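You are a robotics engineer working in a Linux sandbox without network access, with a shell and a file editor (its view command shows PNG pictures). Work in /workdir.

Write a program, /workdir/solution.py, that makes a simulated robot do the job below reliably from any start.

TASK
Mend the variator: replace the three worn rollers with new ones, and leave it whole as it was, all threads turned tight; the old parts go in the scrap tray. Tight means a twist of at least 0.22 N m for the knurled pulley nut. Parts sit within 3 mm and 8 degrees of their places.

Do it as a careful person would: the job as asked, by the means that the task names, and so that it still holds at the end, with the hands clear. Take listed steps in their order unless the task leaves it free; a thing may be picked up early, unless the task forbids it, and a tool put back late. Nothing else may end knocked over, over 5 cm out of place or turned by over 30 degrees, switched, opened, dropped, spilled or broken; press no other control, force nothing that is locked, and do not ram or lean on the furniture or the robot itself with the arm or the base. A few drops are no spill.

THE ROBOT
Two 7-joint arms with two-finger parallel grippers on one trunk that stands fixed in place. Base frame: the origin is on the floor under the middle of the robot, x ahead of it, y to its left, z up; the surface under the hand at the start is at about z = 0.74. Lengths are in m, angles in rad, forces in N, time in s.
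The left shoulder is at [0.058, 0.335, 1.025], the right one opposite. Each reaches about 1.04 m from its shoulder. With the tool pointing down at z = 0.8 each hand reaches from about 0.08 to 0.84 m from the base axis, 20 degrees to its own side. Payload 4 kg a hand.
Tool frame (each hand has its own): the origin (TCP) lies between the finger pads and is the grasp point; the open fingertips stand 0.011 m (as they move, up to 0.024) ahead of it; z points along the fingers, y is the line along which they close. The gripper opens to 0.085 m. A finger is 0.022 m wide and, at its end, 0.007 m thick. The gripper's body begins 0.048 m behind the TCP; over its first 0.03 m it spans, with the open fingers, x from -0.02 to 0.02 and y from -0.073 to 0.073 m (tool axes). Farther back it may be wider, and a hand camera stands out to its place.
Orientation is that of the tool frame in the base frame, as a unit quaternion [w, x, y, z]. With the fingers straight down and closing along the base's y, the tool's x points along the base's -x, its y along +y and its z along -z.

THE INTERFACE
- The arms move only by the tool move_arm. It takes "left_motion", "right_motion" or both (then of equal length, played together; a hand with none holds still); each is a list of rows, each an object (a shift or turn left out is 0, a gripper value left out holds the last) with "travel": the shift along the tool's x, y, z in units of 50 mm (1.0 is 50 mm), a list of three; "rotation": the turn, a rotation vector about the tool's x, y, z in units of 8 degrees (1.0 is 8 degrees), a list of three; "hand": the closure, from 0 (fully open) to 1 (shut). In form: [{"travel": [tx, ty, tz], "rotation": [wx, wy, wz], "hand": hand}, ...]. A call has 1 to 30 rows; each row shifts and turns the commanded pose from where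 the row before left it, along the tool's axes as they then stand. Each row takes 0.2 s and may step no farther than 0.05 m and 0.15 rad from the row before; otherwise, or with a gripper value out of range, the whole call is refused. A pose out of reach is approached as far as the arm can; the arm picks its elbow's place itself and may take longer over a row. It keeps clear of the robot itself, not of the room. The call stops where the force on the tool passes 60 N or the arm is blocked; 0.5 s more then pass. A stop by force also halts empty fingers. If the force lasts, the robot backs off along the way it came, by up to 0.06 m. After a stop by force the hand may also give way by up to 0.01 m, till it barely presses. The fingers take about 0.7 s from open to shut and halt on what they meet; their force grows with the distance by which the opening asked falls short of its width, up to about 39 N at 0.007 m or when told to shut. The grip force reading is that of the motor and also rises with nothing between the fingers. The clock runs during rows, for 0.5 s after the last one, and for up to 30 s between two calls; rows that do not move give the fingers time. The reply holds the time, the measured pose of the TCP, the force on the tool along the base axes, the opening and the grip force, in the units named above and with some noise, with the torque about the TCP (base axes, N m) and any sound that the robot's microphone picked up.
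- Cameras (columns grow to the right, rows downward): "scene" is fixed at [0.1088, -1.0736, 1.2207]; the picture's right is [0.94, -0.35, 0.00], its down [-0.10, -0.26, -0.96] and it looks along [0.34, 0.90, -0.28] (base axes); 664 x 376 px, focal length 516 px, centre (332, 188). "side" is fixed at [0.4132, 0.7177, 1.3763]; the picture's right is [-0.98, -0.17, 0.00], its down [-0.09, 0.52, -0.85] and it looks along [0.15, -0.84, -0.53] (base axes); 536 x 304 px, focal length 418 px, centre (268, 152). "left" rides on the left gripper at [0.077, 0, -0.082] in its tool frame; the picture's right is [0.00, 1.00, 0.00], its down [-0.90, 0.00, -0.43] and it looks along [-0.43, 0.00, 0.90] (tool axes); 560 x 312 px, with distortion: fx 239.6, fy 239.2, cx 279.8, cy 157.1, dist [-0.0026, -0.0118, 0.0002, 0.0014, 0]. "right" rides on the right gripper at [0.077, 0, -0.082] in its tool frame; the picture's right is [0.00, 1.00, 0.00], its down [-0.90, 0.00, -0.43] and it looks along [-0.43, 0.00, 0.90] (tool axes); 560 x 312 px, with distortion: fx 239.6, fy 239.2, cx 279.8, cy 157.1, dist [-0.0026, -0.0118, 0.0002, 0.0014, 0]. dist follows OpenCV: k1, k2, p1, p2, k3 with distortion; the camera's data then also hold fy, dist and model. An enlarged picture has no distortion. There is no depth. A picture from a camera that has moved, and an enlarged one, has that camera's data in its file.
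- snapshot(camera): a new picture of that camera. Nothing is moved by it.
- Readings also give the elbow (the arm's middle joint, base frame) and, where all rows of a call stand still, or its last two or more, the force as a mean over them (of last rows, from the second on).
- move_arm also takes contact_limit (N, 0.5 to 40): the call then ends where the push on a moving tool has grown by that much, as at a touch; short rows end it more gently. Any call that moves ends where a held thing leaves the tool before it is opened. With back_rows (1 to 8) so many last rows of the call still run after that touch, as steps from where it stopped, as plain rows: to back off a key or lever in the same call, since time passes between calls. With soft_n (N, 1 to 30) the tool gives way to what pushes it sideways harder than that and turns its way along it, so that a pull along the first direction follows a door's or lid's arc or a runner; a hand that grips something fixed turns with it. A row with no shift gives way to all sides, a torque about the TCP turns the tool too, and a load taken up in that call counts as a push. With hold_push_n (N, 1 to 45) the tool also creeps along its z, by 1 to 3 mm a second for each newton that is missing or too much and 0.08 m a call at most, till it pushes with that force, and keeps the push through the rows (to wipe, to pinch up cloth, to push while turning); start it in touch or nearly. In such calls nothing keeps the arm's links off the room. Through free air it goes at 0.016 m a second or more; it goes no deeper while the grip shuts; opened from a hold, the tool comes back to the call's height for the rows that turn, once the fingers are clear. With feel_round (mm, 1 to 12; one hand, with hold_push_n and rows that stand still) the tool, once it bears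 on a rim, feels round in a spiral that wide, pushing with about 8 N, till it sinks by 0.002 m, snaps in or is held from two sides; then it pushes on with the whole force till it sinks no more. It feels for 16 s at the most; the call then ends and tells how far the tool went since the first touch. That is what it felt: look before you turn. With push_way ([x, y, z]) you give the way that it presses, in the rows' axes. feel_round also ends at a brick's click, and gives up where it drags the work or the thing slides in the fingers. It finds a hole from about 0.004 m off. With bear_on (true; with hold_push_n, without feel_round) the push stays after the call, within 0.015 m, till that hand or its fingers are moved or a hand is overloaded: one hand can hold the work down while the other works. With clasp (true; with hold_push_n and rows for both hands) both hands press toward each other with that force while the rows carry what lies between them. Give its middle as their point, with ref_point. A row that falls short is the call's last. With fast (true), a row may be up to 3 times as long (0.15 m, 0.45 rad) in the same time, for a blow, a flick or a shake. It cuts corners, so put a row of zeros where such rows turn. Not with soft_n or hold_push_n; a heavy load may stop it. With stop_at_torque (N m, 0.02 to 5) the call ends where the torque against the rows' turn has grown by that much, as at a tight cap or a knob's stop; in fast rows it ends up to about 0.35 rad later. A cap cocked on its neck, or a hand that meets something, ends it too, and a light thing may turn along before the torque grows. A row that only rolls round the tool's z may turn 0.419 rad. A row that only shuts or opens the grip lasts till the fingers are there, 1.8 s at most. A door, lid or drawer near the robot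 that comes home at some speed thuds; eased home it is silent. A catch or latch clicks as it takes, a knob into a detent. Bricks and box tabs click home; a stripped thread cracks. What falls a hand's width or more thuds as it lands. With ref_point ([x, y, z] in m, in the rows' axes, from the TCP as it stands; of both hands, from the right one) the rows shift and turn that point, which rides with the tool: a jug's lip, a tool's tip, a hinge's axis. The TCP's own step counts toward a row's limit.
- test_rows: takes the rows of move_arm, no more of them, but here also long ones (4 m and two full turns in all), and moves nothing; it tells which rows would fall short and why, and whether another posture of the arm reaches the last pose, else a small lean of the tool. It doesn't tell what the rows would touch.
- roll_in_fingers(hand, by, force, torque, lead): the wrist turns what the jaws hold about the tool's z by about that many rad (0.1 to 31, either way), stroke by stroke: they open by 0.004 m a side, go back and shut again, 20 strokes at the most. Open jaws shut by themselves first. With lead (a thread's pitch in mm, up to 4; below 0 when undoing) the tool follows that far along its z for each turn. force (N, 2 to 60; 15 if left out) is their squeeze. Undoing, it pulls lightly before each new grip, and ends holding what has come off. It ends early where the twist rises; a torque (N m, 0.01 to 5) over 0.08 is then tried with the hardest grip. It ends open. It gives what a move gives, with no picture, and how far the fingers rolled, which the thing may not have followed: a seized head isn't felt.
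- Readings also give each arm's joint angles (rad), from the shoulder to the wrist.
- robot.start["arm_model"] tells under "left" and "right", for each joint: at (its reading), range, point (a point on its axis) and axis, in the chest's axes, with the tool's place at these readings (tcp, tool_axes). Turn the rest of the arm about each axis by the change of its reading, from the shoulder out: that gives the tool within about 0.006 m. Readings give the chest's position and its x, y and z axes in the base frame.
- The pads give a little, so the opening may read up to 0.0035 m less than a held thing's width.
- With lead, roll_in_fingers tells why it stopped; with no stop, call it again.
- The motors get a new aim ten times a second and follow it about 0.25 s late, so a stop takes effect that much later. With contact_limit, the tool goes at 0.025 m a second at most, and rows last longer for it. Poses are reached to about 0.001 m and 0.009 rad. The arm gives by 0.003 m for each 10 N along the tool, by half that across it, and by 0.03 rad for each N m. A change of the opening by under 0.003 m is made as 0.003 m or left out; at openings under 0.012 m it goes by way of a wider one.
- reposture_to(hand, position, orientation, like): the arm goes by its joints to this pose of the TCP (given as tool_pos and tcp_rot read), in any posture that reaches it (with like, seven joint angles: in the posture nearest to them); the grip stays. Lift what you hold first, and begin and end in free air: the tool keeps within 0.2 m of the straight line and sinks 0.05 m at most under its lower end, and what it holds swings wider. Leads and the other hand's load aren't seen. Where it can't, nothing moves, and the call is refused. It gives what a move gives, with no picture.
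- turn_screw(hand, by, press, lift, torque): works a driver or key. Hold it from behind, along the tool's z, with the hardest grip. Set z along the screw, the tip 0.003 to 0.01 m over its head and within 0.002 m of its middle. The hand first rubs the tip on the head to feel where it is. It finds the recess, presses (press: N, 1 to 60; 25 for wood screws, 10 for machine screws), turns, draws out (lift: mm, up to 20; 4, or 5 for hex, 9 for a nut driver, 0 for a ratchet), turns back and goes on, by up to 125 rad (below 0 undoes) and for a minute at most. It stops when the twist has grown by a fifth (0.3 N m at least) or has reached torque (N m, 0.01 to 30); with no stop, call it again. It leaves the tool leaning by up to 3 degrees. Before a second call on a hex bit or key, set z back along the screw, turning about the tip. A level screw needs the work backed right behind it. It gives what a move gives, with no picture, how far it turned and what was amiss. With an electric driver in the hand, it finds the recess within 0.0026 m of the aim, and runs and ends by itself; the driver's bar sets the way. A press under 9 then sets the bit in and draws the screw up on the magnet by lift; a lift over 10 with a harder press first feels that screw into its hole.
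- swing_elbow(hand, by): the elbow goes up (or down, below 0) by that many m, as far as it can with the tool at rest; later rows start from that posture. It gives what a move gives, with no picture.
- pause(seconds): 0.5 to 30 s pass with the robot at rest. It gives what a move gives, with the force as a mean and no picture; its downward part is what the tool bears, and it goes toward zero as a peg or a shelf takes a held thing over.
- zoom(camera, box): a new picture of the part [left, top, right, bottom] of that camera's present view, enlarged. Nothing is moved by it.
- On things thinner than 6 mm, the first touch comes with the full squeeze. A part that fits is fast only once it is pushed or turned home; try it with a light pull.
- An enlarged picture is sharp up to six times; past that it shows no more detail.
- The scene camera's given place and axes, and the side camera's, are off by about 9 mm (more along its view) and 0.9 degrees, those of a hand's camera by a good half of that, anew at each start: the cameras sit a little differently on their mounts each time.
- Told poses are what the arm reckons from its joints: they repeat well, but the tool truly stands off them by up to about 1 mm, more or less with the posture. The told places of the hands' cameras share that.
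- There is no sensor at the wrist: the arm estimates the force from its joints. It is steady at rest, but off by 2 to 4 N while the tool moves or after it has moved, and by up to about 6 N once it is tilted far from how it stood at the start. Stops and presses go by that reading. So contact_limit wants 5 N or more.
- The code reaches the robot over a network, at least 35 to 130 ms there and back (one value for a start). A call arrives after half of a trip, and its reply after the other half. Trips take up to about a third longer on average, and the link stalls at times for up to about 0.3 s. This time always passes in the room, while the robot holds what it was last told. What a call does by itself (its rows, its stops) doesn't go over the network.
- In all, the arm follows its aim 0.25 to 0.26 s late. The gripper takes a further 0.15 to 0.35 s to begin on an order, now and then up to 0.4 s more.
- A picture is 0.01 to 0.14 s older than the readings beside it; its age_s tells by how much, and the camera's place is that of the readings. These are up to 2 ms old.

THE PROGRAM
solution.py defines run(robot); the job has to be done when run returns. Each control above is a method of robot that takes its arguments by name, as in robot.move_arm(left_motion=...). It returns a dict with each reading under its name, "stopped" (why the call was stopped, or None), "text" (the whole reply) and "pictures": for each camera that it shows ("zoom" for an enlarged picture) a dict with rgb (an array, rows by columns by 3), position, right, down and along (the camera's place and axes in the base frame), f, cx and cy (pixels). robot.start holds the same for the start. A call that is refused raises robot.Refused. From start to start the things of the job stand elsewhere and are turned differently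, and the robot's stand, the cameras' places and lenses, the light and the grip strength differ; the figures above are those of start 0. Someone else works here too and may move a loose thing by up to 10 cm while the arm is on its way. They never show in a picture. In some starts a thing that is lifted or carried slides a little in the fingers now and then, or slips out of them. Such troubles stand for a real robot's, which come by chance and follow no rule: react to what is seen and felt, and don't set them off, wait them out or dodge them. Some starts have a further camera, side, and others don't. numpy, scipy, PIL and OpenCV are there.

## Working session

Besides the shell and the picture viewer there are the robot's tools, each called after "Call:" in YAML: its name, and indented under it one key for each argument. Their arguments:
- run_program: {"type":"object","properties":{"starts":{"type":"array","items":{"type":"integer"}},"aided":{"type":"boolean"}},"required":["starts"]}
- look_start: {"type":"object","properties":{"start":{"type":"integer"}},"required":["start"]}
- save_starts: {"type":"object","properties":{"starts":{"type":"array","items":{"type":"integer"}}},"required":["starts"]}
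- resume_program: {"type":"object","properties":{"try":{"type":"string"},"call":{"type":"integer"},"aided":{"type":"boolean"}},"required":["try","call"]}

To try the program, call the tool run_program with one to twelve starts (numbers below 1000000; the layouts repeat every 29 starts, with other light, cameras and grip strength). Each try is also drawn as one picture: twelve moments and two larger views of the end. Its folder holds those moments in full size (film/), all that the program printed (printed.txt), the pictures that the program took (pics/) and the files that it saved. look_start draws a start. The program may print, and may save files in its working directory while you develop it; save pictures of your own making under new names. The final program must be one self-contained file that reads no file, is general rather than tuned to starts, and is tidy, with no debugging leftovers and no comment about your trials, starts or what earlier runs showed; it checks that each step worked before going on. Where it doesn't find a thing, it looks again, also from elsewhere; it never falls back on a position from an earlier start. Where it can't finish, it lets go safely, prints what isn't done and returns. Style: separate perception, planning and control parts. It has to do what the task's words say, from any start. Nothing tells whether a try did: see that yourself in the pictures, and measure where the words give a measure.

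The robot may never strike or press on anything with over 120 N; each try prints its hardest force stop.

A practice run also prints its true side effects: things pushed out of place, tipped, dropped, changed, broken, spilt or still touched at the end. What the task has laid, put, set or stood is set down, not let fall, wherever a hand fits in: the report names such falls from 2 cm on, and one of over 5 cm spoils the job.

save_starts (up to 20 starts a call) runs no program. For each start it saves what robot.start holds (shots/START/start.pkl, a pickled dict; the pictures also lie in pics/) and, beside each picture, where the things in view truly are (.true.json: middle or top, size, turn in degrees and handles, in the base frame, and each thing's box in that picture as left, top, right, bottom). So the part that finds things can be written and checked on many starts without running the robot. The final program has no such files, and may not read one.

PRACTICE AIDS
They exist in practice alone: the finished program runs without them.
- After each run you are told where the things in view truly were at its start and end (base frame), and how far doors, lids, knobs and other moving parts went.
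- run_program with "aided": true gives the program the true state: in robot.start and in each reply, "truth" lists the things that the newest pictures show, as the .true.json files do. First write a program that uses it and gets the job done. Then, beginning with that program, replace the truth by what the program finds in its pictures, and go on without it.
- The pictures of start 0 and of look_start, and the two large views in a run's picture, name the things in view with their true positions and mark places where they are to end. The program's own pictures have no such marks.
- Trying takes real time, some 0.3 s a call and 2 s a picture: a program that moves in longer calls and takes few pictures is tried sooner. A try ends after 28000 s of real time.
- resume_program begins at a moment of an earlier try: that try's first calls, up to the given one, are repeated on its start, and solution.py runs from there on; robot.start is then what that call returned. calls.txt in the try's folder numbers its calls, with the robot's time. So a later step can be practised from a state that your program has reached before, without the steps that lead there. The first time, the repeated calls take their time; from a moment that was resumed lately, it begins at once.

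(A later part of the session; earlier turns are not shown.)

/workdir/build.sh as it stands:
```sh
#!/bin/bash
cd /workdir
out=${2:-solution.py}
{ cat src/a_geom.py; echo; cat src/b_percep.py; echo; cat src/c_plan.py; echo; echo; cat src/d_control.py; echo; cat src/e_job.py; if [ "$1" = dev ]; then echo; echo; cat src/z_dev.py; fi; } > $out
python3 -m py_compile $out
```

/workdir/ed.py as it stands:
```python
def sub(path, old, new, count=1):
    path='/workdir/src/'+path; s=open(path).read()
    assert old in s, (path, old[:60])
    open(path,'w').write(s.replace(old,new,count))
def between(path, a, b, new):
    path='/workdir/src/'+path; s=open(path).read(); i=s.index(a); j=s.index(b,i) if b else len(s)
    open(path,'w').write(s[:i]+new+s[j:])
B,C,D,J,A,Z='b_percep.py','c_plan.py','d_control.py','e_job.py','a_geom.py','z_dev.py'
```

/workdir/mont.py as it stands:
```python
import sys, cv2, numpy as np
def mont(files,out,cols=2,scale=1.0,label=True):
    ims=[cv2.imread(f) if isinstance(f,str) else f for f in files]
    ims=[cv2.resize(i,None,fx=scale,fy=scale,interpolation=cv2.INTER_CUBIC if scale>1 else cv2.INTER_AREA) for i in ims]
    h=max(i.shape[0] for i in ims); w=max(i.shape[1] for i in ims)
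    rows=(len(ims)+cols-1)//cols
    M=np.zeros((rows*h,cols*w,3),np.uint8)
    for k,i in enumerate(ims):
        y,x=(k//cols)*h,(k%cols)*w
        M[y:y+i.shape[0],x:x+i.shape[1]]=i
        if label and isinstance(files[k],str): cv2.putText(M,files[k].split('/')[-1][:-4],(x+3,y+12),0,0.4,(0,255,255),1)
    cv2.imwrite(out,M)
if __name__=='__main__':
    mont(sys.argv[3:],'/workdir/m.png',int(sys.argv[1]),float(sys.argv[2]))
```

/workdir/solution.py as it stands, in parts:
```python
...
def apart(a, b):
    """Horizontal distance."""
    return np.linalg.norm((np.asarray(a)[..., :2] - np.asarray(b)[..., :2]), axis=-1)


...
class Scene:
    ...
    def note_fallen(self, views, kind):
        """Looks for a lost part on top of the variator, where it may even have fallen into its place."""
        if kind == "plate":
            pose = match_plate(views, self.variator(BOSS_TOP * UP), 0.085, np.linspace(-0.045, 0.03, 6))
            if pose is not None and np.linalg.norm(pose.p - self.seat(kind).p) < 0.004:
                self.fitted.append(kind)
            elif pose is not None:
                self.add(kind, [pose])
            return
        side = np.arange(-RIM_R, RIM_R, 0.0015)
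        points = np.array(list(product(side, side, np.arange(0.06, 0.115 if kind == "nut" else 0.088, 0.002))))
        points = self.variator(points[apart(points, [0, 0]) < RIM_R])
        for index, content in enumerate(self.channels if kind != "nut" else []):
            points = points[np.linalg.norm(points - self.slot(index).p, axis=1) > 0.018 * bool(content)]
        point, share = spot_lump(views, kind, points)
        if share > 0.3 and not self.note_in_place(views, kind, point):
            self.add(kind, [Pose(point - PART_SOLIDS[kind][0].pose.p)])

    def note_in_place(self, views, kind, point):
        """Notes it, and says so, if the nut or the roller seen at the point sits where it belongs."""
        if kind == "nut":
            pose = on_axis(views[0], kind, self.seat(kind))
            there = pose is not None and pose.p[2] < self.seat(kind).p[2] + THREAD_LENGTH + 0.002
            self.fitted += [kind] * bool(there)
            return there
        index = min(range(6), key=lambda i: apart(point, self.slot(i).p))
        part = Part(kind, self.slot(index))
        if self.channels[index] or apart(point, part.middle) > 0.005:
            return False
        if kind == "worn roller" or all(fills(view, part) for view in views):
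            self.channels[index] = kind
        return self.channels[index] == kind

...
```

```bash
cd /workdir && sed -n 301,570p src/e_job.py
```

```text
        """Picks a part up in any way, with whichever hand reaches it, to be set down elsewhere."""
        hand, grasp = self.hand, self.hand.plan.any_grasp(part)
        other = self.helper.plan.any_grasp(part)
        if other and (grasp is None or other.tool.tilt < grasp.tool.tilt - 0.5):
            hand = self.helper
            self.rest(self.hand)
            if not hand.eye.calibrated:
                self.calibrate(hand)
            self.measure(hand, part)
            grasp = hand.plan.any_grasp(part)
        if grasp is None:
            self.forget(part)
            raise Trouble(f"the {part.kind} cannot be gripped")
        self.take(hand, part, grasp)
        self.misfit = hand.held

    def take_flat(self, part):
        self.fetch(part, self.hand.plan.top_grasp)

    def take_stray(self, part):
        """Picks up a part that has come to lie where it must not stay."""
        hand = self.hand
        if part.kind in WIDTH:
            self.take_flat(part)
        elif not self.scene.perched(part):
            self.fetch(part, lambda _: None)
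        else:
            try:
                grasp = hand.plan.pinch(part)
                hand.open(grasp.opening)
                hand.travel(grasp.hover)
            finally:
                self.scene.parts.remove(part)
            hand.close_in(grasp, Part(part.kind, lying(part.pose.p, grasp.tool.yaw + np.pi / 2)))
            self.misfit, self.channels_checked = hand.held, False
            hand.back_off()

    def check_hold(self, hand):
        """Looks at how the part sits in the fingers."""
        held = hand.held
        pose = locate_held(held, hand.look(hand.tool(held.pose.p), SIZE[held.kind] + 0.008, at_load=True))
        if pose is None:
            self.misfit = held
        else:
            held.pose = pose

    def put_down(self, hand, pose, ground):
        """Sets the held part down at a tool pose, if that place still looks and feels free."""
        held, rest = hand.held, pose @ hand.held.pose
        hand.travel(pose.shifted(HOVER * UP))
        floor = np.array([*rest.p[:2], self.scene.bench_z + TRAY_FLOOR * (ground == "tray")])
        if looks_free(hand.look(), ground, floor, SIZE[held.kind] + 0.004):
            self.check_hold(hand)
            pose = Pose(rest.p - pose.R @ held.pose.p, pose.R)
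            hand.slide(pose.shifted(0.03 * UP))
            hand.touch(pose.shifted(-0.003 * UP), 0.0025)
        if hand.tool.p[2] > pose.p[2] + 0.012:
            self.scene.shunned.append(floor)
            self.inspect(hand, floor, SURVEY_DISTANCE)
            raise Trouble(f"the place for the {held.kind} is not free")
        self.scene.parts.append(Part(held.kind, Pose.upright([*rest.p[:2], floor[2]], rest.yaw) if held.kind in WIDTH
                                     else Pose(rest.p, hand.tool.R @ held.pose.R)))
        hand.open(hand.opening + 0.009)
        hand.back_off()

    def put_aside(self, hand):
        self.put_down(hand, hand.plan.free_spot(hand.held, hand.tool, hand.opening + 0.009, self.hand.reach), "bench")
        if hand is self.helper:
            self.rest(hand)

    def put_in_tray(self):
        hand = self.hand
        self.put_down(hand, hand.plan.tray_spot(hand.held, hand.tool, hand.opening + 0.009), "tray")
        self.look_in_tray()

    def look_in_tray(self):
        self.inspect(self.hand, self.scene.tray.p, 0.24)
        self.tray_checked = self.tight

    def refuse(self):
        """Gives up putting the held part in as it is gripped now."""
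        self.misfit, self.channels_checked = self.hand.held, False
        raise Trouble(f"the {self.misfit.kind} does not go in")

    # ---- Nut and plate

    def over_axis(self, kind):
        """The grasp on the seated nut or plate."""
        seat = self.scene.seat(kind)
        return flat_grasp(Part(kind, seat), self.hand.reach.facing(seat.p))

    def hover_over(self, kind):
        """Brings the open hand over the nut or the plate on the shaft. Gives that part as it sits."""
        hand, scene = self.hand, self.scene
        grasp, seat = self.over_axis(kind), scene.seat(kind)
        hand.open(grasp.opening)
        hand.travel(grasp.hover)
        pose = on_axis(hand.look(seat.p, SIZE[kind] + 0.018), kind, seat)
        if pose is None:
            scene.fitted.remove(kind)
            raise Trouble(f"the {kind} is not on the shaft")
        return Part(kind, pose)

    def take_off_nut(self):
        hand, scene = self.hand, self.scene
        if self.nut_seat_z is None:
            hand.travel(self.over_axis("nut").hover)
            scene.variator = self.sight_in(scene.seat("plate").p, 0.075)
            self.nut_seat_z = self.hover_over("nut").pose.p[2]
        for _ in range(8):
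            nut = self.hover_over("nut")
            turns_left = (self.nut_seat_z + THREAD_LENGTH - nut.pose.p[2]) / THREAD_PITCH
            hand.arrive(flat_grasp(nut, hand.reach.facing(nut.pose.p)).tool)
            if turns_left < 1 and self.lift_nut():
                return
            if "come off" in hand.spin(-18, LOOSENING_TORQUE if turns_left > 4 else RUNNING_TORQUE) and self.lift_nut():
                return
            hand.back_off(0.02)
        raise Trouble("the nut does not come off")

    def lift_nut(self):
        """Grips the nut between the fingers and pulls lightly. Tells whether it came away."""
        hand, scene = self.hand, self.scene
        grip = self.over_axis("nut")
        pose = on_axis(hand.look(scene.seat("nut")(0.012 * UP), 0.035), "nut", scene.seat("nut"))
        hand.grip(Part("nut", pose or scene.seat("nut").shifted((hand.tool.p - grip.tool.p) * UP)), grip.width)
        scene.fitted.remove("nut")
        if not hand.pull() or hand.touch(hand.tool.shifted(0.01 * UP), 0.004):
            scene.fitted.append("nut")
            hand.open(grip.opening)
        return hand.held is not None

    def take_off_plate(self):
        hand, scene = self.hand, self.scene
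        plate = self.hover_over("plate")
        hand.close_in(flat_grasp(plate, hand.reach.facing(plate.pose.p)), plate)
        scene.fitted.remove("plate")
        self.channels_checked = False
        if hand.touch(hand.tool.shifted(0.04 * UP), 0.004):
            scene.fitted.append("plate")
            hand.open(self.over_axis("plate").opening)
            raise Trouble("the plate sticks")

    def lower_on_shaft(self, rise, entry, shoulder):
        """Lowers the held part from entry toward a rise over its seat, past the edge that holds it over shoulder.

        Gives the tool's pose with the part at that rise.
        """
        hand, held = self.hand, self.hand.held
        seat = self.scene.seat(held.kind)
        period = 2 * np.pi / 3 if held.kind == "plate" else 1e-6

        def goal_near(tool):
            yaw = (tool @ held.pose).yaw
            return Pose.upright(seat(rise * UP), yaw + wrapped(seat.yaw - yaw, period)) @ held.pose.inverse()

        hand.travel(goal_near(self.over_axis(held.kind).tool).shifted((HOVER - rise) * UP))
        self.check_hold(hand)
        if held is self.misfit or held.pose.tilt > 0.15:
            self.refuse()
        goal = goal_near(hand.tool)
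        hand.arrive(goal.shifted(entry * UP))
        hand.touch(goal.shifted(-0.002 * UP))
        for _ in range(3):
            if hand.tool.p[2] < goal.p[2] + shoulder:
                return goal
            hand.feel_in()
        self.refuse()

    def seat_plate(self):
        hand, scene = self.hand, self.scene
        goal = self.lower_on_shaft(0, 0.034, 0.012)
        for sweep in PLATE_SWEEPS:
            if hand.tool.p[2] > goal.p[2] + 0.003:
                self.check_hold(hand)
                askew = wrapped((hand.tool @ hand.held.pose).yaw - scene.variator.yaw, POST_ANGLES[1])
                hand.press_and_turn(askew + np.copysign(sweep, askew))
        if hand.tool.p[2] > goal.p[2] + 0.003:
            self.refuse()
        hand.open(self.over_axis("plate").opening)
        scene.fitted.append("plate")
        hand.back_off()
        plate = self.hover_over("plate")
        if plate.pose.p[2] > scene.seat("plate").p[2] + 0.002:
            scene.fitted.remove("plate")
            scene.parts.append(plate)
            raise Trouble("the plate is not down on its seat")

    def start_nut(self):
        self.lower_on_shaft(THREAD_LENGTH, 0.008, 0.002)
        self.hand.open(self.over_axis("nut").opening)
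        self.scene.fitted.append("nut")
        self.hand.back_off(0.02)

    def tighten_nut(self):
        hand, twisted = self.hand, False
        for _ in range(9):
            nut = self.hover_over("nut")
            if twisted and nut.pose.p[2] < self.nut_seat_z + 0.0008:
                self.tight = True
                return
            hand.arrive(flat_grasp(nut, hand.reach.facing(nut.pose.p)).tool)
            twisted = "torque" in hand.spin(18, TIGHTENING_TORQUE)
            hand.back_off(0.02)
        raise Trouble("the nut does not run down tight")

    # ---- Rollers

    def look_in_channels(self):
        """Checks what the channels hold. At first sight, what is not yellow is worn."""
        scene = self.scene
        seen = slot_contents(self.two_views(self.hand, scene.variator(SLOT_Z * UP), 0.07, 0.07), scene.variator)
        if seen.count("sound roller") != 3:
            raise Trouble("the channels do not look as they should")
        before = scene.channels or ["sound roller" if now == "sound roller" else "worn roller" for now in seen]
        scene.channels = [None if was == "new roller" != now else was for now, was in zip(seen, before)]
        self.channels_checked = True

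    def over_channel(self, index):
        """Brings the hand over a channel. Gives the roller's place there, as seen from here, and the grasp."""
        hand, scene = self.hand, self.scene
        hand.travel(hand.plan.slot_grasp(scene.slot(index)).hover)
        slot = self.sight_in(scene.slot(index).p, 0.045) @ scene.variator.inverse() @ scene.slot(index)
        return slot, hand.plan.slot_grasp(slot)

    def take_out_roller(self, index):
        hand, scene = self.hand, self.scene
        hand.open(hand.plan.slot_grasp(scene.slot(index)).opening)
        slot, grasp = self.over_channel(index)
        hand.close_in(grasp, Part("worn roller", slot))
        scene.channels[index] = None
        hand.slide(hand.tool.shifted(HOVER * UP))

    def take_new_roller(self, index):
        hand, scene = self.hand, self.scene
        offset = hand.plan.slot_grasp(scene.slot(index)).tool.local(scene.slot(index).p)[0]
        nearest = min(scene.loose("new roller"), key=lambda part: apart(part.pose.p, hand.reach.shoulder))
        self.fetch(nearest, lambda roller: hand.plan.ends_grasp(roller, offset))

    def seat_roller(self, index):
        hand, scene = self.hand, self.scene
        slot, grasp = self.over_channel(index)
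        self.check_hold(hand)
        slid = hand.held.pose.p - grasp.tool.local(slot.p)
        crosswise = hand.opening > 2 * ROLLER_HALF + 0.002
        if hand.held is self.misfit or crosswise or abs(slid[0]) > 0.0018 or not -0.004 < slid[2] < 0.006:
            self.misfit = hand.held
            return
        goal = grasp.tool @ Pose(-slid)
        for nudge in ROLLER_NUDGES:
            aim = goal @ Pose([0, nudge, 0])
            hand.arrive(aim.shifted(0.013 * UP))
            hand.touch(aim.shifted(-0.002 * UP))
            if hand.tool.p[2] < goal.p[2] + 0.004:
                break
        else:
            self.refuse()
        hand.open(grasp.opening)
        scene.channels[index] = "new roller"
        self.channels_checked = not self.renewed
        hand.back_off()


def run(robot):
    job = Job(robot)
    trouble = job.run()
    job.withdraw()
    if trouble:
        print(f"Not done: {'; '.join(job.undone())}. Reason: {trouble}.")
```

```bash
cd /workdir && cat > /tmp/e.py <<'EOF'
from ed import *
sub(B, "if share > 0.3 and not self.note_in_place", "if share > 0.4 and not self.note_in_place")
sub(B, "apart(point, part.middle) > 0.005:\n            return False", "apart(point, part.middle) > 0.0065:\n            return False")
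EOF
PYTHONPATH=. python3 /tmp/e.py && ./build.sh dev && cat x5.py >> solution.py && tail -3 solution.py
```

```text
                      variator=s.variator and (s.variator.p, s.variator.R)), open("views.pkl", "wb"))
    print("; ".join(_S["brief"][:4] + _S["brief"][4:][-2:]))
INJECT.update({"seed": 1, "most": 4, "nut": 0.35, "plate": 0.45, "new roller": 0.3, "worn roller": 0.3})
```

Call:
run_program:
  starts: [0,1,2,9,10,14,17,19,22,23,27,38]
  aided: true

```text
start 0: the program ran to its end; ended at 1282 s after 667 calls; force stops 0; side effects: worn roller was dropped, not set down; picture: runs/022_start0/film.png
truly, at the start (base frame, m): blue roller middle [0.551, 0.081, 0.751], turned 71.0 degrees; blue roller middle [0.798, -0.014, 0.751], turned 172.0 degrees; yellow roller middle [0.66, 0.098, 0.801], turned 90.0 degrees; blue roller middle [0.418, -0.157, 0.751], turned -13.0 degrees; yellow roller middle [0.627, 0.041, 0.801], turned -150.0 degrees; ramp plate middle [0.661, 0.06, 0.822], turned -90.0 degrees; knurled pulley nut middle [0.66, 0.06, 0.838], turned -90.0 degrees; worn roller middle [0.66, 0.022, 0.801], turned -90.0 degrees; worn roller middle [0.627, 0.079, 0.801], turned 150.0 degrees; scrap tray top [0.696, -0.126, 0.744], turned -94.0 degrees; roller cradle middle [0.59, -0.16, 0.745], turned -90.0 degrees; roller cradle middle [0.73, 0.28, 0.745], turned -90.0 degrees; scrap tray middle [0.696, -0.126, 0.754], turned -94.0 degrees; roller cradle middle [0.78, -0.16, 0.745], turned -90.0 degrees
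truly, at the end (base frame, m): blue roller middle [0.692, 0.079, 0.801], turned -150.0 degrees; yellow roller middle [0.694, 0.041, 0.801], turned -30.0 degrees; blue roller middle [0.548, -0.047, 0.749], turned 36.0 degrees; yellow roller middle [0.66, 0.098, 0.801], turned 90.0 degrees; blue roller middle [0.628, 0.079, 0.802], turned -30.0 degrees; yellow roller middle [0.627, 0.041, 0.801], turned -150.0 degrees; ramp plate middle [0.515, 0.023, 0.748], turned 1.0 degrees; knurled pulley nut middle [0.645, 0.208, 0.747], turned -72.0 degrees; worn roller middle [0.689, -0.126, 0.756], turned -22.0 degrees; worn roller middle [0.778, 0.05, 0.749], turned 66.0 degrees; worn roller middle [0.694, -0.08, 0.755], turned -70.0 degrees; scrap tray top [0.697, -0.129, 0.744], turned -96.0 degrees; roller cradle middle [0.73, 0.28, 0.745], turned -90.0 degrees; roller cradle middle [0.59, -0.16, 0.745], turned -90.0 degrees
Not done: the new rollers are not all in; the worn rollers are not all in the tray; the ramp plate is off; the nut is not tight. Reason: the new roller has been moved.
312s travel the plate slipped out of the fingers; 346s travel the worn roller slipped out of the fingers; 381s take_stray a worn roller cannot be gripped; 494s inspect a place cannot be looked at; 1278s take the new roller has been moved; 1282s END

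start 1: the program ran to its end; ended at 1039 s after 532 calls; force stops 0; side effects: worn roller was dropped, not set down; picture: runs/022_start1/film.png
truly, at the start (base frame, m): blue roller middle [0.465, -0.079, 0.751], turned -81.0 degrees; blue roller middle [0.725, 0.151, 0.751], turned -142.0 degrees; yellow roller middle [0.61, 0.148, 0.801], turned 90.0 degrees; blue roller middle [0.522, 0.063, 0.751], turned -66.0 degrees; yellow roller middle [0.577, 0.091, 0.801], turned -150.0 degrees; ramp plate middle [0.611, 0.11, 0.822], turned -90.0 degrees; knurled pulley nut middle [0.61, 0.11, 0.838], turned -90.0 degrees; worn roller middle [0.577, 0.129, 0.801], turned 150.0 degrees; scrap tray top [0.635, -0.139, 0.744], turned -91.0 degrees; roller cradle middle [0.54, -0.11, 0.745], turned -90.0 degrees; roller cradle middle [0.68, 0.33, 0.745], turned -90.0 degrees; scrap tray middle [0.635, -0.139, 0.754], turned -91.0 degrees; roller cradle middle [0.73, -0.11, 0.745], turned -90.0 degrees
truly, at the end (base frame, m): blue roller middle [0.577, 0.128, 0.801], turned -30.0 degrees; yellow roller middle [0.643, 0.091, 0.801], turned -30.0 degrees; blue roller middle [0.61, 0.072, 0.801], turned 88.0 degrees; yellow roller middle [0.61, 0.148, 0.801], turned 90.0 degrees; blue roller middle [0.642, 0.129, 0.801], turned 30.0 degrees; yellow roller middle [0.577, 0.091, 0.801], turned -150.0 degrees; ramp plate middle [0.444, 0.078, 0.748], turned -63.0 degrees; knurled pulley nut middle [0.596, 0.256, 0.747], turned -60.0 degrees; worn roller middle [0.66, -0.111, 0.755], turned 0.0 degrees; worn roller middle [0.618, -0.112, 0.755], turned 1.0 degrees; scrap tray top [0.636, -0.139, 0.744], turned -91.0 degrees; roller cradle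 middle [0.68, 0.33, 0.745], turned -90.0 degrees
Not done: the worn rollers are not all in the tray; the ramp plate is off; the nut is not tight. Reason: a worn roller cannot be found.
380s travel the worn roller slipped out of the fingers; 408s find_missing a worn roller cannot be found; 495s find_missing a worn roller cannot be found; 527s find_missing a worn roller cannot be found; 1036s find_missing a worn roller cannot be found; 1039s END

start 2: the program ran to its end; ended at 566 s after 241 calls; force stops 0; side effects: none; picture: runs/022_start2/film.png
truly, at the start (base frame, m): blue roller middle [0.518, 0.109, 0.752], turned -7.0 degrees; yellow roller middle [0.643, 0.091, 0.801], turned -30.0 degrees; blue roller middle [0.4, -0.059, 0.751], turned 81.0 degrees; blue roller middle [0.464, -0.003, 0.751], turned -47.0 degrees; yellow roller middle [0.577, 0.091, 0.801], turned -150.0 degrees; ramp plate middle [0.611, 0.11, 0.822], turned -90.0 degrees; knurled pulley nut middle [0.61, 0.11, 0.838], turned -90.0 degrees; worn roller middle [0.61, 0.072, 0.801], turned -90.0 degrees; scrap tray top [0.638, -0.12, 0.744], turned -102.0 degrees; roller cradle middle [0.54, -0.11, 0.745], turned -90.0 degrees; scrap tray middle [0.638, -0.12, 0.754], turned -102.0 degrees; roller cradle middle [0.68, 0.33, 0.745], turned -90.0 degrees; roller cradle middle [0.73, -0.11, 0.745], turned -90.0 degrees
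truly, at the end (base frame, m): blue roller middle [0.518, 0.109, 0.752], turned -7.0 degrees; yellow roller middle [0.643, 0.091, 0.801], turned -30.0 degrees; blue roller middle [0.643, 0.128, 0.801], turned -150.0 degrees; yellow roller middle [0.61, 0.148, 0.801], turned 90.0 degrees; blue roller middle [0.464, -0.003, 0.751], turned -47.0 degrees; yellow roller middle [0.577, 0.091, 0.801], turned -150.0 degrees; ramp plate middle [0.501, 0.353, 0.748], turned -60.0 degrees; knurled pulley nut middle [0.598, 0.258, 0.747], turned -61.0 degrees; worn roller middle [0.657, -0.139, 0.755], turned -22.0 degrees; worn roller middle [0.643, -0.095, 0.755], turned 68.0 degrees; worn roller middle [0.617, -0.131, 0.755], turned 158.0 degrees; scrap tray top [0.638, -0.12, 0.744], turned -102.0 degrees; roller cradle middle [0.68, 0.33, 0.745], turned -90.0 degrees
Not done: the new rollers are not all in; the ramp plate is off; the nut is not tight. Reason: the new roller has been moved.
460s take the new roller has been moved; 475s take the new roller has been moved; 490s take the new roller has been moved; 504s take the new roller has been moved; 563s take the new roller has been moved; 566s END

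start 9: the program ran to its end; ended at 987 s after 387 calls; force stops 0; side effects: none; picture: runs/022_start9/film.png
truly, at the start (base frame, m): blue roller middle [0.714, 0.112, 0.751], turned -43.0 degrees; blue roller middle [0.421, -0.064, 0.751], turned 30.0 degrees; blue roller middle [0.684, -0.028, 0.751], turned 15.0 degrees; yellow roller middle [0.577, 0.041, 0.801], turned -150.0 degrees; ramp plate middle [0.611, 0.06, 0.822], turned -90.0 degrees; knurled pulley nut middle [0.61, 0.06, 0.838], turned -90.0 degrees; worn roller middle [0.61, 0.022, 0.801], turned -90.0 degrees; scrap tray top [0.642, -0.168, 0.744], turned -100.0 degrees; roller cradle middle [0.54, -0.16, 0.745], turned -90.0 degrees; roller cradle middle [0.68, 0.28, 0.745], turned -90.0 degrees; scrap tray middle [0.642, -0.168, 0.754], turned -100.0 degrees
truly, at the end (base frame, m): blue roller middle [0.577, 0.078, 0.801], turned -30.0 degrees; yellow roller middle [0.643, 0.041, 0.801], turned -30.0 degrees; blue roller middle [0.643, 0.079, 0.801], turned 31.0 degrees; blue roller middle [0.611, 0.023, 0.801], turned -90.0 degrees; yellow roller middle [0.577, 0.041, 0.801], turned -150.0 degrees; ramp plate middle [0.611, 0.06, 0.822], turned -90.0 degrees; knurled pulley nut middle [0.61, 0.06, 0.838], turned -158.0 degrees; worn roller middle [0.653, -0.181, 0.756], turned -22.0 degrees; worn roller middle [0.65, -0.142, 0.755], turned -67.0 degrees; worn roller middle [0.613, -0.175, 0.756], turned 158.0 degrees; scrap tray top [0.642, -0.168, 0.744], turned -100.0 degrees; roller cradle middle [0.68, 0.28, 0.745], turned -90.0 degrees; roller cradle middle [0.54, -0.159, 0.745], turned -90.0 degrees
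299s travel the nut slipped out of the fingers; 440s take the new roller has been moved; 441s measure the new roller is not where it was; 567s travel the new roller slipped out of the fingers; 610s take the new roller has been moved; 987s END

start 10: the program ran to its end; ended at 1265 s after 558 calls; force stops 0; side effects: none; picture: runs/022_start10/film.png
truly, at the start (base frame, m): blue roller middle [0.775, -0.029, 0.751], turned 159.0 degrees; blue roller middle [0.548, 0.012, 0.751], turned -92.0 degrees; blue roller middle [0.765, 0.02, 0.751], turned -12.0 degrees; yellow roller middle [0.627, 0.041, 0.801], turned -150.0 degrees; ramp plate middle [0.661, 0.06, 0.822], turned -90.0 degrees; knurled pulley nut middle [0.66, 0.06, 0.838], turned -90.0 degrees; worn roller middle [0.66, 0.022, 0.801], turned -90.0 degrees; worn roller middle [0.627, 0.079, 0.801], turned 150.0 degrees; scrap tray top [0.695, -0.125, 0.744], turned -84.0 degrees; roller cradle middle [0.59, -0.16, 0.745], turned -90.0 degrees
truly, at the end (base frame, m): blue roller middle [0.66, 0.021, 0.801], turned 90.0 degrees; yellow roller middle [0.693, 0.041, 0.801], turned -30.0 degrees; blue roller middle [0.628, 0.079, 0.801], turned 150.0 degrees; blue roller middle [0.693, 0.079, 0.801], turned 31.0 degrees; yellow roller middle [0.627, 0.041, 0.801], turned -150.0 degrees; ramp plate middle [0.661, 0.06, 0.822], turned -91.0 degrees; knurled pulley nut middle [0.66, 0.06, 0.838], turned 62.0 degrees; worn roller middle [0.691, -0.133, 0.756], turned -45.0 degrees; worn roller middle [0.676, -0.099, 0.755], turned 0.0 degrees; worn roller middle [0.703, -0.095, 0.756], turned -180.0 degrees; scrap tray top [0.695, -0.125, 0.744], turned -84.0 degrees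; roller cradle middle [0.73, 0.28, 0.745], turned -90.0 degrees; roller cradle middle [0.59, -0.16, 0.745], turned -90.0 degrees
448s travel the new roller slipped out of the fingers; 488s grip the fingers missed the new roller; 538s travel the new roller slipped out of the fingers; 580s travel the new roller slipped out of the fingers; 862s take the new roller slipped out of the fingers; 1265s END

start 14: the program ran to its end; ended at 894 s after 324 calls; force stops 0; side effects: none; picture: runs/022_start14/film.png
truly, at the start (base frame, m): blue roller middle [0.625, 0.206, 0.751], turned 128.0 degrees; blue roller middle [0.569, 0.017, 0.751], turned 28.0 degrees; yellow roller middle [0.66, 0.148, 0.801], turned 90.0 degrees; blue roller middle [0.549, 0.089, 0.751], turned 47.0 degrees; yellow roller middle [0.627, 0.091, 0.801], turned -150.0 degrees; ramp plate middle [0.661, 0.11, 0.822], turned -90.0 degrees; knurled pulley nut middle [0.66, 0.11, 0.838], turned -90.0 degrees; worn roller middle [0.627, 0.129, 0.801], turned 150.0 degrees; scrap tray top [0.688, -0.087, 0.744], turned -83.0 degrees; roller cradle middle [0.59, -0.11, 0.745], turned -90.0 degrees; scrap tray middle [0.688, -0.087, 0.754], turned -83.0 degrees
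truly, at the end (base frame, m): blue roller middle [0.628, 0.129, 0.801], turned -30.0 degrees; blue roller middle [0.66, 0.071, 0.801], turned -90.0 degrees; yellow roller middle [0.66, 0.148, 0.801], turned 90.0 degrees; blue roller middle [0.693, 0.128, 0.801], turned 30.0 degrees; yellow roller middle [0.627, 0.091, 0.801], turned -150.0 degrees; ramp plate middle [0.661, 0.11, 0.822], turned -90.0 degrees; knurled pulley nut middle [0.66, 0.11, 0.838], turned -90.0 degrees; worn roller middle [0.692, -0.103, 0.755], turned -45.0 degrees; worn roller middle [0.669, -0.065, 0.755], turned 0.0 degrees; worn roller middle [0.705, -0.057, 0.755], turned -180.0 degrees; scrap tray top [0.688, -0.087, 0.744], turned -83.0 degrees; roller cradle middle [0.73, 0.33, 0.745], turned -90.0 degrees
573s travel the plate slipped out of the fingers; 607s travel the plate slipped out of the fingers; 894s END

start 17: the program ran to its end; ended at 1387 s after 619 calls; force stops 0; side effects: none; picture: runs/022_start17/film.png
truly, at the start (base frame, m): blue roller middle [0.534, -0.15, 0.751], turned 33.0 degrees; blue roller middle [0.651, -0.127, 0.751], turned -112.0 degrees; blue roller middle [0.513, 0.197, 0.751], turned 99.0 degrees; yellow roller middle [0.627, 0.141, 0.801], turned -150.0 degrees; ramp plate middle [0.661, 0.16, 0.822], turned -90.0 degrees; knurled pulley nut middle [0.66, 0.16, 0.838], turned -90.0 degrees; worn roller middle [0.66, 0.122, 0.801], turned -90.0 degrees; scrap tray top [0.674, -0.029, 0.744], turned -84.0 degrees; roller cradle middle [0.59, -0.06, 0.745], turned -90.0 degrees; scrap tray middle [0.674, -0.029, 0.754], turned -84.0 degrees
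truly, at the end (base frame, m): blue roller middle [0.627, 0.179, 0.801], turned -30.0 degrees; yellow roller middle [0.693, 0.141, 0.802], turned -30.0 degrees; blue roller middle [0.66, 0.122, 0.801], turned -90.0 degrees; blue roller middle [0.693, 0.18, 0.801], turned -150.0 degrees; yellow roller middle [0.627, 0.141, 0.801], turned -150.0 degrees; ramp plate middle [0.66, 0.16, 0.822], turned -90.0 degrees; knurled pulley nut middle [0.66, 0.16, 0.838], turned 80.0 degrees; worn roller middle [0.675, -0.045, 0.755], turned -90.0 degrees; worn roller middle [0.693, 0.0, 0.755], turned -22.0 degrees; worn roller middle [0.652, -0.003, 0.755], turned -157.0 degrees; scrap tray top [0.674, -0.029, 0.744], turned -84.0 degrees; roller cradle middle [0.73, 0.38, 0.745], turned -90.0 degrees
520s take the new roller has been moved; 525s measure the new roller is not where it was; 590s travel the new roller slipped out of the fingers; 642s grip the fingers missed the new roller; 1089s measure the nut is not where it was; 1387s END

start 19: the program ran to its end; ended at 614 s after 259 calls; force stops 0; side effects: worn roller was dropped, not set down; picture: runs/022_start19/film.png
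truly, at the start (base frame, m): blue roller middle [0.503, -0.027, 0.752], turned -36.0 degrees; blue roller middle [0.581, -0.162, 0.751], turned -100.0 degrees; blue roller middle [0.7, 0.098, 0.751], turned -27.0 degrees; yellow roller middle [0.627, 0.191, 0.801], turned -150.0 degrees; ramp plate middle [0.66, 0.21, 0.822], turned -90.0 degrees; knurled pulley nut middle [0.66, 0.21, 0.838], turned -90.0 degrees; worn roller middle [0.66, 0.172, 0.801], turned -90.0 degrees; scrap tray top [0.693, -0.032, 0.744], turned -98.0 degrees; roller cradle middle [0.591, -0.004, 0.745], turned -101.0 degrees; scrap tray middle [0.693, -0.032, 0.754], turned -98.0 degrees
truly, at the end (base frame, m): blue roller middle [0.503, -0.027, 0.752], turned -36.0 degrees; yellow roller middle [0.693, 0.191, 0.801], turned -30.0 degrees; blue roller middle [0.581, -0.162, 0.751], turned -100.0 degrees; yellow roller middle [0.66, 0.248, 0.801], turned 90.0 degrees; blue roller middle [0.7, 0.098, 0.751], turned -27.0 degrees; yellow roller middle [0.627, 0.191, 0.801], turned -150.0 degrees; ramp plate middle [0.485, 0.096, 0.748], turned -113.0 degrees; knurled pulley nut middle [0.645, 0.368, 0.747], turned -49.0 degrees; worn roller middle [0.67, 0.1, 0.752], turned -65.0 degrees; worn roller middle [0.682, -0.001, 0.755], turned 0.0 degrees; worn roller middle [0.694, -0.035, 0.755], turned 90.0 degrees; scrap tray top [0.693, -0.032, 0.744], turned -98.0 degrees; roller cradle middle [0.73, 0.43, 0.745], turned -90.0 degrees
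Not done: the new rollers are not all in; the worn rollers are not all in the tray; the ramp plate is off; the nut is not tight. Reason: the worn roller has been moved.
332s travel the plate slipped out of the fingers; 524s travel the worn roller slipped out of the fingers; 536s take the worn roller has been moved; 547s take the worn roller has been moved; 610s take the worn roller has been moved; 614s END

start 22: the program ran to its end; ended at 398 s after 126 calls; force stops 0; side effects: none; picture: runs/022_start22/film.png
truly, at the start (base frame, m): blue roller middle [0.746, 0.074, 0.751], turned 163.0 degrees; blue roller middle [0.407, -0.159, 0.749], turned 3.0 degrees; yellow roller middle [0.61, 0.098, 0.801], turned 90.0 degrees; blue roller middle [0.501, 0.161, 0.751], turned 80.0 degrees; yellow roller middle [0.577, 0.041, 0.801], turned -150.0 degrees; ramp plate middle [0.61, 0.06, 0.822], turned -90.0 degrees; knurled pulley nut middle [0.61, 0.06, 0.838], turned -90.0 degrees; worn roller middle [0.61, 0.022, 0.801], turned -90.0 degrees; worn roller middle [0.577, 0.079, 0.801], turned 150.0 degrees; scrap tray top [0.646, -0.166, 0.744], turned -90.0 degrees; roller cradle middle [0.417, -0.062, 0.745], turned -104.0 degrees; scrap tray middle [0.646, -0.166, 0.754], turned -90.0 degrees; roller cradle middle [0.73, -0.16, 0.745], turned -90.0 degrees
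truly, at the end (base frame, m): blue roller middle [0.746, 0.074, 0.751], turned 163.0 degrees; blue roller middle [0.407, -0.159, 0.749], turned 3.0 degrees; yellow roller middle [0.61, 0.098, 0.801], turned 90.0 degrees; blue roller middle [0.501, 0.161, 0.751], turned 80.0 degrees; yellow roller middle [0.577, 0.041, 0.801], turned -150.0 degrees; ramp plate middle [0.61, 0.06, 0.83], turned -95.0 degrees; knurled pulley nut middle [0.597, 0.209, 0.747], turned -65.0 degrees; worn roller middle [0.61, 0.022, 0.801], turned -90.0 degrees; worn roller middle [0.577, 0.079, 0.801], turned 150.0 degrees; scrap tray top [0.646, -0.166, 0.744], turned -90.0 degrees; roller cradle middle [0.68, 0.28, 0.745], turned -90.0 degrees
Not done: the new rollers are not all in; the worn rollers are not all in the tray; the ramp plate is off; the nut is not tight. Reason: the channels do not look as they should.
330s travel the plate slipped out of the fingers; 361s look_in_channels the channels do not look as they should; 366s look_in_channels the channels do not look as they should; 371s look_in_channels the channels do not look as they should; 395s look_in_channels the channels do not look as they should; 398s END

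start 23: the program ran to its end; ended at 857 s after 369 calls; force stops 0; side effects: none; picture: runs/022_start23/film.png
truly, at the start (base frame, m): blue roller middle [0.763, 0.049, 0.751], turned -88.0 degrees; blue roller middle [0.789, -0.041, 0.751], turned 25.0 degrees; blue roller middle [0.753, -0.134, 0.751], turned 5.0 degrees; yellow roller middle [0.627, -0.059, 0.801], turned -150.0 degrees; ramp plate middle [0.661, -0.04, 0.822], turned -90.0 degrees; knurled pulley nut middle [0.66, -0.04, 0.838], turned -90.0 degrees; worn roller middle [0.66, -0.078, 0.801], turned -90.0 degrees; scrap tray top [0.511, -0.073, 0.744], turned -64.0 degrees; scrap tray middle [0.511, -0.073, 0.754], turned -64.0 degrees; roller cradle middle [0.59, -0.26, 0.745], turned -90.0 degrees; roller cradle middle [0.73, 0.18, 0.745], turned -90.0 degrees
truly, at the end (base frame, m): blue roller middle [0.763, 0.049, 0.751], turned -88.0 degrees; yellow roller middle [0.693, -0.059, 0.801], turned -30.0 degrees; blue roller middle [0.789, -0.041, 0.751], turned 25.0 degrees; yellow roller middle [0.66, -0.002, 0.801], turned 90.0 degrees; blue roller middle [0.753, -0.134, 0.751], turned 5.0 degrees; yellow roller middle [0.627, -0.059, 0.801], turned -150.0 degrees; ramp plate middle [0.5, 0.129, 0.748], turned -56.0 degrees; knurled pulley nut middle [0.679, -0.19, 0.747], turned 83.0 degrees; worn roller middle [0.66, -0.078, 0.801], turned -90.0 degrees; worn roller middle [0.684, 0.001, 0.804], turned -9.0 degrees; worn roller middle [0.627, -0.021, 0.801], turned 150.0 degrees; scrap tray top [0.511, -0.073, 0.744], turned -64.0 degrees; roller cradle middle [0.59, -0.26, 0.745], turned -90.0 degrees
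Not done: the new rollers are not all in; the worn rollers are not all in the tray; the ramp plate is off; the nut is not tight. Reason: a worn roller cannot be gripped.
393s travel the worn roller slipped out of the fingers; 451s grip the fingers missed the worn roller; 511s grip the fingers missed the worn roller; 572s grip the fingers missed the worn roller; 853s take_stray a worn roller cannot be gripped; 857s END

start 27: the program ran to its end; ended at 707 s after 324 calls; force stops 0; side effects: worn roller was dropped, not set down; picture: runs/022_start27/film.png
truly, at the start (base frame, m): blue roller middle [0.626, -0.209, 0.751], turned 6.0 degrees; yellow roller middle [0.693, 0.141, 0.801], turned -30.0 degrees; blue roller middle [0.643, 0.062, 0.751], turned 155.0 degrees; blue roller middle [0.408, 0.092, 0.751], turned 86.0 degrees; yellow roller middle [0.627, 0.141, 0.801], turned -150.0 degrees; ramp plate middle [0.661, 0.16, 0.822], turned -90.0 degrees; knurled pulley nut middle [0.66, 0.16, 0.838], turned -90.0 degrees; worn roller middle [0.66, 0.122, 0.801], turned -90.0 degrees; worn roller middle [0.627, 0.179, 0.801], turned 150.0 degrees; scrap tray top [0.698, -0.033, 0.744], turned -92.0 degrees; roller cradle middle [0.59, -0.06, 0.745], turned -90.0 degrees; scrap tray middle [0.698, -0.033, 0.754], turned -92.0 degrees
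truly, at the end (base frame, m): blue roller middle [0.626, -0.209, 0.751], turned 6.0 degrees; yellow roller middle [0.693, 0.141, 0.801], turned -30.0 degrees; blue roller middle [0.614, 0.07, 0.752], turned -15.0 degrees; yellow roller middle [0.66, 0.198, 0.801], turned 90.0 degrees; blue roller middle [0.408, 0.092, 0.751], turned 86.0 degrees; yellow roller middle [0.627, 0.141, 0.801], turned -150.0 degrees; ramp plate middle [0.694, 0.317, 0.748], turned -18.0 degrees; knurled pulley nut middle [0.645, 0.305, 0.747], turned 126.0 degrees; worn roller middle [0.66, 0.122, 0.801], turned -90.0 degrees; worn roller middle [0.669, 0.075, 0.752], turned 111.0 degrees; worn roller middle [0.627, 0.179, 0.801], turned 150.0 degrees; scrap tray top [0.698, -0.034, 0.744], turned -92.0 degrees; roller cradle middle [0.73, 0.38, 0.745], turned -90.0 degrees
Not done: the new rollers are not all in; the worn rollers are not all in the tray; the ramp plate is off; the nut is not tight. Reason: the fingers missed the worn roller.
282s travel the nut slipped out of the fingers; 366s travel the plate slipped out of the fingers; 397s travel the worn roller slipped out of the fingers; 406s take_anyhow the worn roller cannot be gripped; 703s grip the fingers missed the worn roller; 707s END

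start 38: the program ran to its end; ended at 391 s after 133 calls; force stops 0; side effects: none; picture: runs/022_start38/film.png
truly, at the start (base frame, m): blue roller middle [0.714, 0.113, 0.751], turned -43.0 degrees; blue roller middle [0.421, -0.063, 0.751], turned 30.0 degrees; yellow roller middle [0.61, 0.098, 0.801], turned 90.0 degrees; blue roller middle [0.684, -0.028, 0.751], turned 15.0 degrees; yellow roller middle [0.577, 0.041, 0.801], turned -150.0 degrees; ramp plate middle [0.61, 0.06, 0.822], turned -90.0 degrees; knurled pulley nut middle [0.61, 0.06, 0.838], turned -90.0 degrees; worn roller middle [0.61, 0.022, 0.801], turned -90.0 degrees; scrap tray top [0.642, -0.167, 0.744], turned -100.0 degrees; roller cradle middle [0.54, -0.16, 0.745], turned -90.0 degrees; scrap tray middle [0.642, -0.167, 0.754], turned -100.0 degrees; roller cradle middle [0.68, 0.28, 0.745], turned -90.0 degrees; roller cradle middle [0.73, -0.16, 0.745], turned -90.0 degrees; leaflet middle [0.853, 0.153, 0.873], turned -91.0 degrees
truly, at the end (base frame, m): blue roller middle [0.714, 0.113, 0.751], turned -43.0 degrees; blue roller middle [0.421, -0.063, 0.751], turned 30.0 degrees; yellow roller middle [0.61, 0.098, 0.801], turned 90.0 degrees; blue roller middle [0.684, -0.028, 0.751], turned 15.0 degrees; yellow roller middle [0.577, 0.041, 0.801], turned -150.0 degrees; ramp plate middle [0.61, 0.06, 0.822], turned -90.0 degrees; knurled pulley nut middle [0.636, 0.093, 0.832], turned -177.0 degrees; worn roller middle [0.61, 0.022, 0.801], turned -90.0 degrees; scrap tray top [0.642, -0.167, 0.744], turned -100.0 degrees; roller cradle middle [0.68, 0.28, 0.745], turned -90.0 degrees; roller cradle middle [0.54, -0.16, 0.745], turned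 -90.0 degrees
Not done: the new rollers are not all in; the worn rollers are not all in the tray; the nut is not tight. Reason: the fingers met something over the plate.
301s travel the nut slipped out of the fingers; 327s take_off_plate the fingers met something over the plate; 336s take_off_plate the fingers met something over the plate; 345s take_off_plate the fingers met something over the plate; 387s take_off_plate the fingers met something over the plate; 391s END
```

```bash
cd /workdir && W=190 ./lg.sh 022_start2 425 480 "." | cut -c1-220; cat lg.sh; cat dv.py
```

```text
 426.4 #142 touch P(.4000,-.0556,.7737|y-99.9) .0030 -> False err_mm [0.5 0.5 0.1] F[1.3, 0.2, 0.7]
 428.3 #143 grip new roller:P(.3995,-.0585,.7504|y-9.9) .0180 at P(.3995,-.0559,.7739|y-100.0) tw2.61/2.25 o.0180 F[1.2, 0.2, 1.2]
 429.8 #144 seat_roller 0
 429.8 #144 over_channel 0
 436.0 #145 travel P(.6395,.1271,.8686|y29.2) at P(.6393,.1272,.8686|y29.2) tw3.95/4.00 o.0180 F[1.1, 0.7, 1.7]
 436.0 #145 sight_in [.6422 .1285 .8003] .0450
 436.0 #146 sight_in -> P(.6085,.1095,.7389|y-0.6) 
 436.0 #146 over_channel -> [P(.6416,.1282,.8003|y119.4), G(P(.6390,.1267,.8236|y29.4) o.023 w.018)] 
 436.0 #146 check_hold
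 436.0 #147 locate_held new roller:P(.0026,-.0005,.0235|y130.0) V147 -> P(.0033,-.0005,.0244|y130.0) TRUE err_mm [-0.2 0.3 1.2] yaw -151.0 tilt 2
 438.1 #148 arrive P(.6390,.1261,.8377|y29.4) errs [ 0.3 -0.2 0.2]
 443.3 #151 touch P(.6390,.1261,.8227|y29.4) -> False err_mm [ 1.1 -0. -4.4] F[-0.5, 3.0, 6.7]
 447.0 #153 take_new_roller 2
 447.0 #153 fetch new roller:P(.5181,.1110,.7504|y0.0)
 447.0 #153 measure new roller:P(.5181,.1110,.7504|y0.0)
 448.4 #154 inspect [.5181 .111 .7504]
 450.9 #155 travel P(.4931,.1001,.8518|y23.2) at P(.4929,.1005,.8521|y23.4) tw4.00/4.04 o.0308 F[0.7, -0.3, 1.5]
 450.9 #156 note V156 [] tray P(.6377,-.1210,.7389|y77.8) leaflet [.8292 .1036 .7389] new[ .461 -.004] new[.518 .111] nut[.596 .256] pla[0.5 .352] wor[ .644 -.094] wor[ .615 -.131] wor[ .654
 450.9 #156 two_views [.5181 .111 .7504] .0350
 452.0 #157 travel P(.4931,.1001,.8518|y23.2) at P(.4934,.0998,.8521|y22.8) tw3.99/4.03 o.0308 F[1.6, 0.2, -0.2]
 455.7 #159 travel P(.5109,.1373,.8518|y-74.9) at P(.5103,.1374,.8517|y-74.6) tw2.52/2.26 o.0308 F[1.6, 0.4, 1.5]
 455.7 #160 two_views -> [V158, V160] 
 455.7 #160 locate new roller:P(.5181,.1110,.7504|y0.0) [V158, V160] .7389 -> P(.5177,.1085,.7504|y82.4) TRUE err_mm [-0.3 -0.5 -1.6] yaw -7.0 tilt 57
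 455.7 #160 take new roller:P(.5177,.1085,.7504|y82.4) G(P(.5206,.1081,.7737|y-7.6) o.025 w.018)
 460.1 #162 travel P(.5206,.1081,.8187|y-7.6) at P(.5209,.1081,.8184|y-7.7) tw3.50/3.45 o.0248 F[0.9, 1.5, 1.7]
 460.1 #163 locate_again new roller:P(.5177,.1085,.7504|y82.4) V163 
 460.1 #163 !! TROUBLE take the new roller has been moved
 460.1 #163 recover 
 463.7 #165 straighten at P(.5208,.1087,.8637|y-7.8) tw3.50/3.45 o.0301 F[0.7, 0.1, 0.7]
 463.7 #165 straighten right at P(.4601,-.4760,1.0234|y91.9) tw5.10/5.08 o.0851 F[-3.2, -2.4, -0.3]
 463.7 #165 rest right
 463.7 #165 take_new_roller 2
 463.7 #165 fetch new roller:P(.5177,.1085,.7504|y82.4)
 463.7 #165 measure new roller:P(.5177,.1085,.7504|y82.4)
 463.7 #165 inspect [.5177 .1085 .7504]
 464.7 #166 travel P(.4904,.1091,.8518|y-1.6) at P(.4902,.1091,.8520|y-1.5) tw3.63/3.60 o.0301 F[2.2, 0.1, 0.7]
 464.7 #167 note V167 [] tray P(.6377,-.1210,.7389|y77.8) leaflet [.8292 .1036 .7389] new[ .461 -.004] new[.518 .108] nut[.596 .256] pla[0.5 .352] wor[ .644 -.094] wor[ .615 -.131] wor[ .654
 464.7 #167 two_views [.5177 .1085 .7504] .0350
 465.9 #168 travel P(.4904,.1091,.8518|y-1.6) at P(.4906,.1091,.8518|y-1.5) tw3.62/3.60 o.0301 F[0.9, 1.0, 0.4]
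 469.5 #170 travel P(.5222,.1354,.8518|y-99.8) at P(.5224,.1354,.8517|y-100.0) tw2.13/1.80 o.0301 F[1.1, 1.0, 1.1]
 469.5 #171 two_views -> [V169, V171] 
 469.5 #171 locate new roller:P(.5177,.1085,.7504|y82.4) [V169, V171] .7389 -> P(.5178,.1086,.7504|y82.2) TRUE err_mm [-0.2 -0.4 -1.6] yaw -7.0 tilt 57
 469.5 #171 take new roller:P(.5178,.1086,.7504|y82.2) G(P(.5208,.1082,.7737|y-7.8) o.025 w.018)
 475.1 #173 travel P(.5208,.1082,.8187|y-7.8) at P(.5212,.1081,.8181|y-7.7) tw3.52/3.46 o.0248 F[1.1, -0.8, 1.3]
 475.1 #174 locate_again new roller:P(.5178,.1086,.7504|y82.2) V174 
 475.1 #174 !! TROUBLE take the new roller has been moved
 475.1 #174 recover 
 478.6 #176 straighten at P(.5209,.1083,.8632|y-7.8) tw3.51/3.46 o.0301 F[1.2, -0.7, 0.6]
 478.6 #176 straighten right at P(.4601,-.4760,1.0234|y91.9) tw5.10/5.08 o.0851 F[-3.2, -2.4, -0.3]
 478.6 #176 rest right
 478.6 #176 take_new_roller 2
 478.6 #176 fetch new roller:P(.5178,.1086,.7504|y82.2)
 478.6 #176 measure new roller:P(.5178,.1086,.7504|y82.2)
 478.6 #176 inspect [.5178 .1086 .7504]
 479.6 #177 travel P(.4905,.1092,.8518|y-1.6) at P(.4906,.1090,.8526|y-1.7) tw3.63/3.59 o.0301 F[1.5, 0.6, 0.7]
 479.6 #178 note V178 [] tray P(.6377,-.1210,.7389|y77.8) leaflet [.8292 .1036 .7389] new[ .461 -.004] new[.518 .109] nut[.596 .256] pla[0.5 .352] wor[ .644 -.094] wor[ .615 -.131] wor[ .654
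 479.6 #178 two_views [.5178 .1086 .7504] .0350
#!/bin/bash
# lg.sh run from to [pattern]
awk -v a=$2 -v b=$3 '$1+0>=a && $1+0<=b' runs/$1/log.txt | grep -E "${4:-.}" | sed -E 's/ zaxis\[[^]]*\]//g; s/ \([0-9.]+s\)//; s/  +/ /g; s/ left//; s/0\.([0-9]{3})/.\1/g' | cut -c1-${W:-170}
# offline access to the views of a dev run
import pickle, json, sys
from mont import mont
exec(open('/workdir/src/a_geom.py').read()+open('/workdir/src/b_percep.py').read()+open('/workdir/src/c_plan.py').read())
np.set_printoptions(precision=4,suppress=True,linewidth=170)
class Run:
    def __init__(s,d):
        s.d='/workdir/runs/'+d; s.k=pickle.load(open(s.d+'/views.pkl','rb')); s.meta={v['n']:v for v in s.k['views']}
        s.eyes={}
        import glob; s.files=dict(zip([v['n'] for v in s.k['views']],sorted(glob.glob(s.d+'/pics/*_zoom.png'),key=lambda f:int(f.split('/')[-1].split('_')[0]))))
        for side,e in s.k['eyes'].items():
            eye=Eye.__new__(Eye); eye.told_mount=Pose(*e['mount']); eye.bench_colour=e['colour']; eye.f=e['f']; eye.centre=e['centre']; eye.size=e['size']; eye.calibrated=True
            last=[v for v in s.k['views'] if v['side']==side][-1]; eye.error=Pose(*last['error']); eye.fingers=Pose(last.get('fingers',[0,0,0])); s.eyes[side]=eye
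        s.variator=Pose(*s.k['variator']) if s.k['variator'] else None
    def pic(s,n):
        j=json.load(open(s.files[n][:-3]+'json')); j=j.get('camera',j)
        p={k:(np.array(v) if isinstance(v,list) else v) for k,v in j.items()}; p['rgb']=cv2.imread(s.files[n])[...,::-1]; return p
    def view(s,n):
        m=s.meta[n]; p=s.pic(n); e=s.eyes[m['side']]; v=View(p,e,m['tcp'] if 'tcp' in m else (camera_pose(p)@e.told_mount.inverse()).p,m['opening']); v.rgb=p['rgb']; v.n=n; v.truth=m['truth']
        v.held=m['held'] and Part(m['held'][0],Pose(*m['held'][1:])); return v
def draw(v,outline=None,pose=None,k=2,solids=()):
    im=cv2.resize(v.rgb[...,::-1].copy(),None,fx=k,fy=k,interpolation=cv2.INTER_CUBIC)
    if outline is not None:
        e=find_edges(v,outline,pose,3); px=v.project(pose(e[0])); err=((px-e[1])*e[2]).sum(1)
        tol=max(1.0,0.0004/v.pixel_size(pose.p))
        for p,g,x in zip(px,e[3],err): cv2.circle(im,tuple(((p+.5)*k-.5).round().astype(int).tolist()),1,(0,255,0) if g and abs(x)<tol else (0,0,255) if g else (255,0,255),-1)
    for so in solids: cv2.polylines(im,[cv2.convexHull(((v.project(so.corners())+.5)*k-.5).round().astype(np.int32))],True,(0,255,255),1)
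    cv2.putText(im,str(v.n),(3,14),0,.5,(0,255,255),1)
    return im
```

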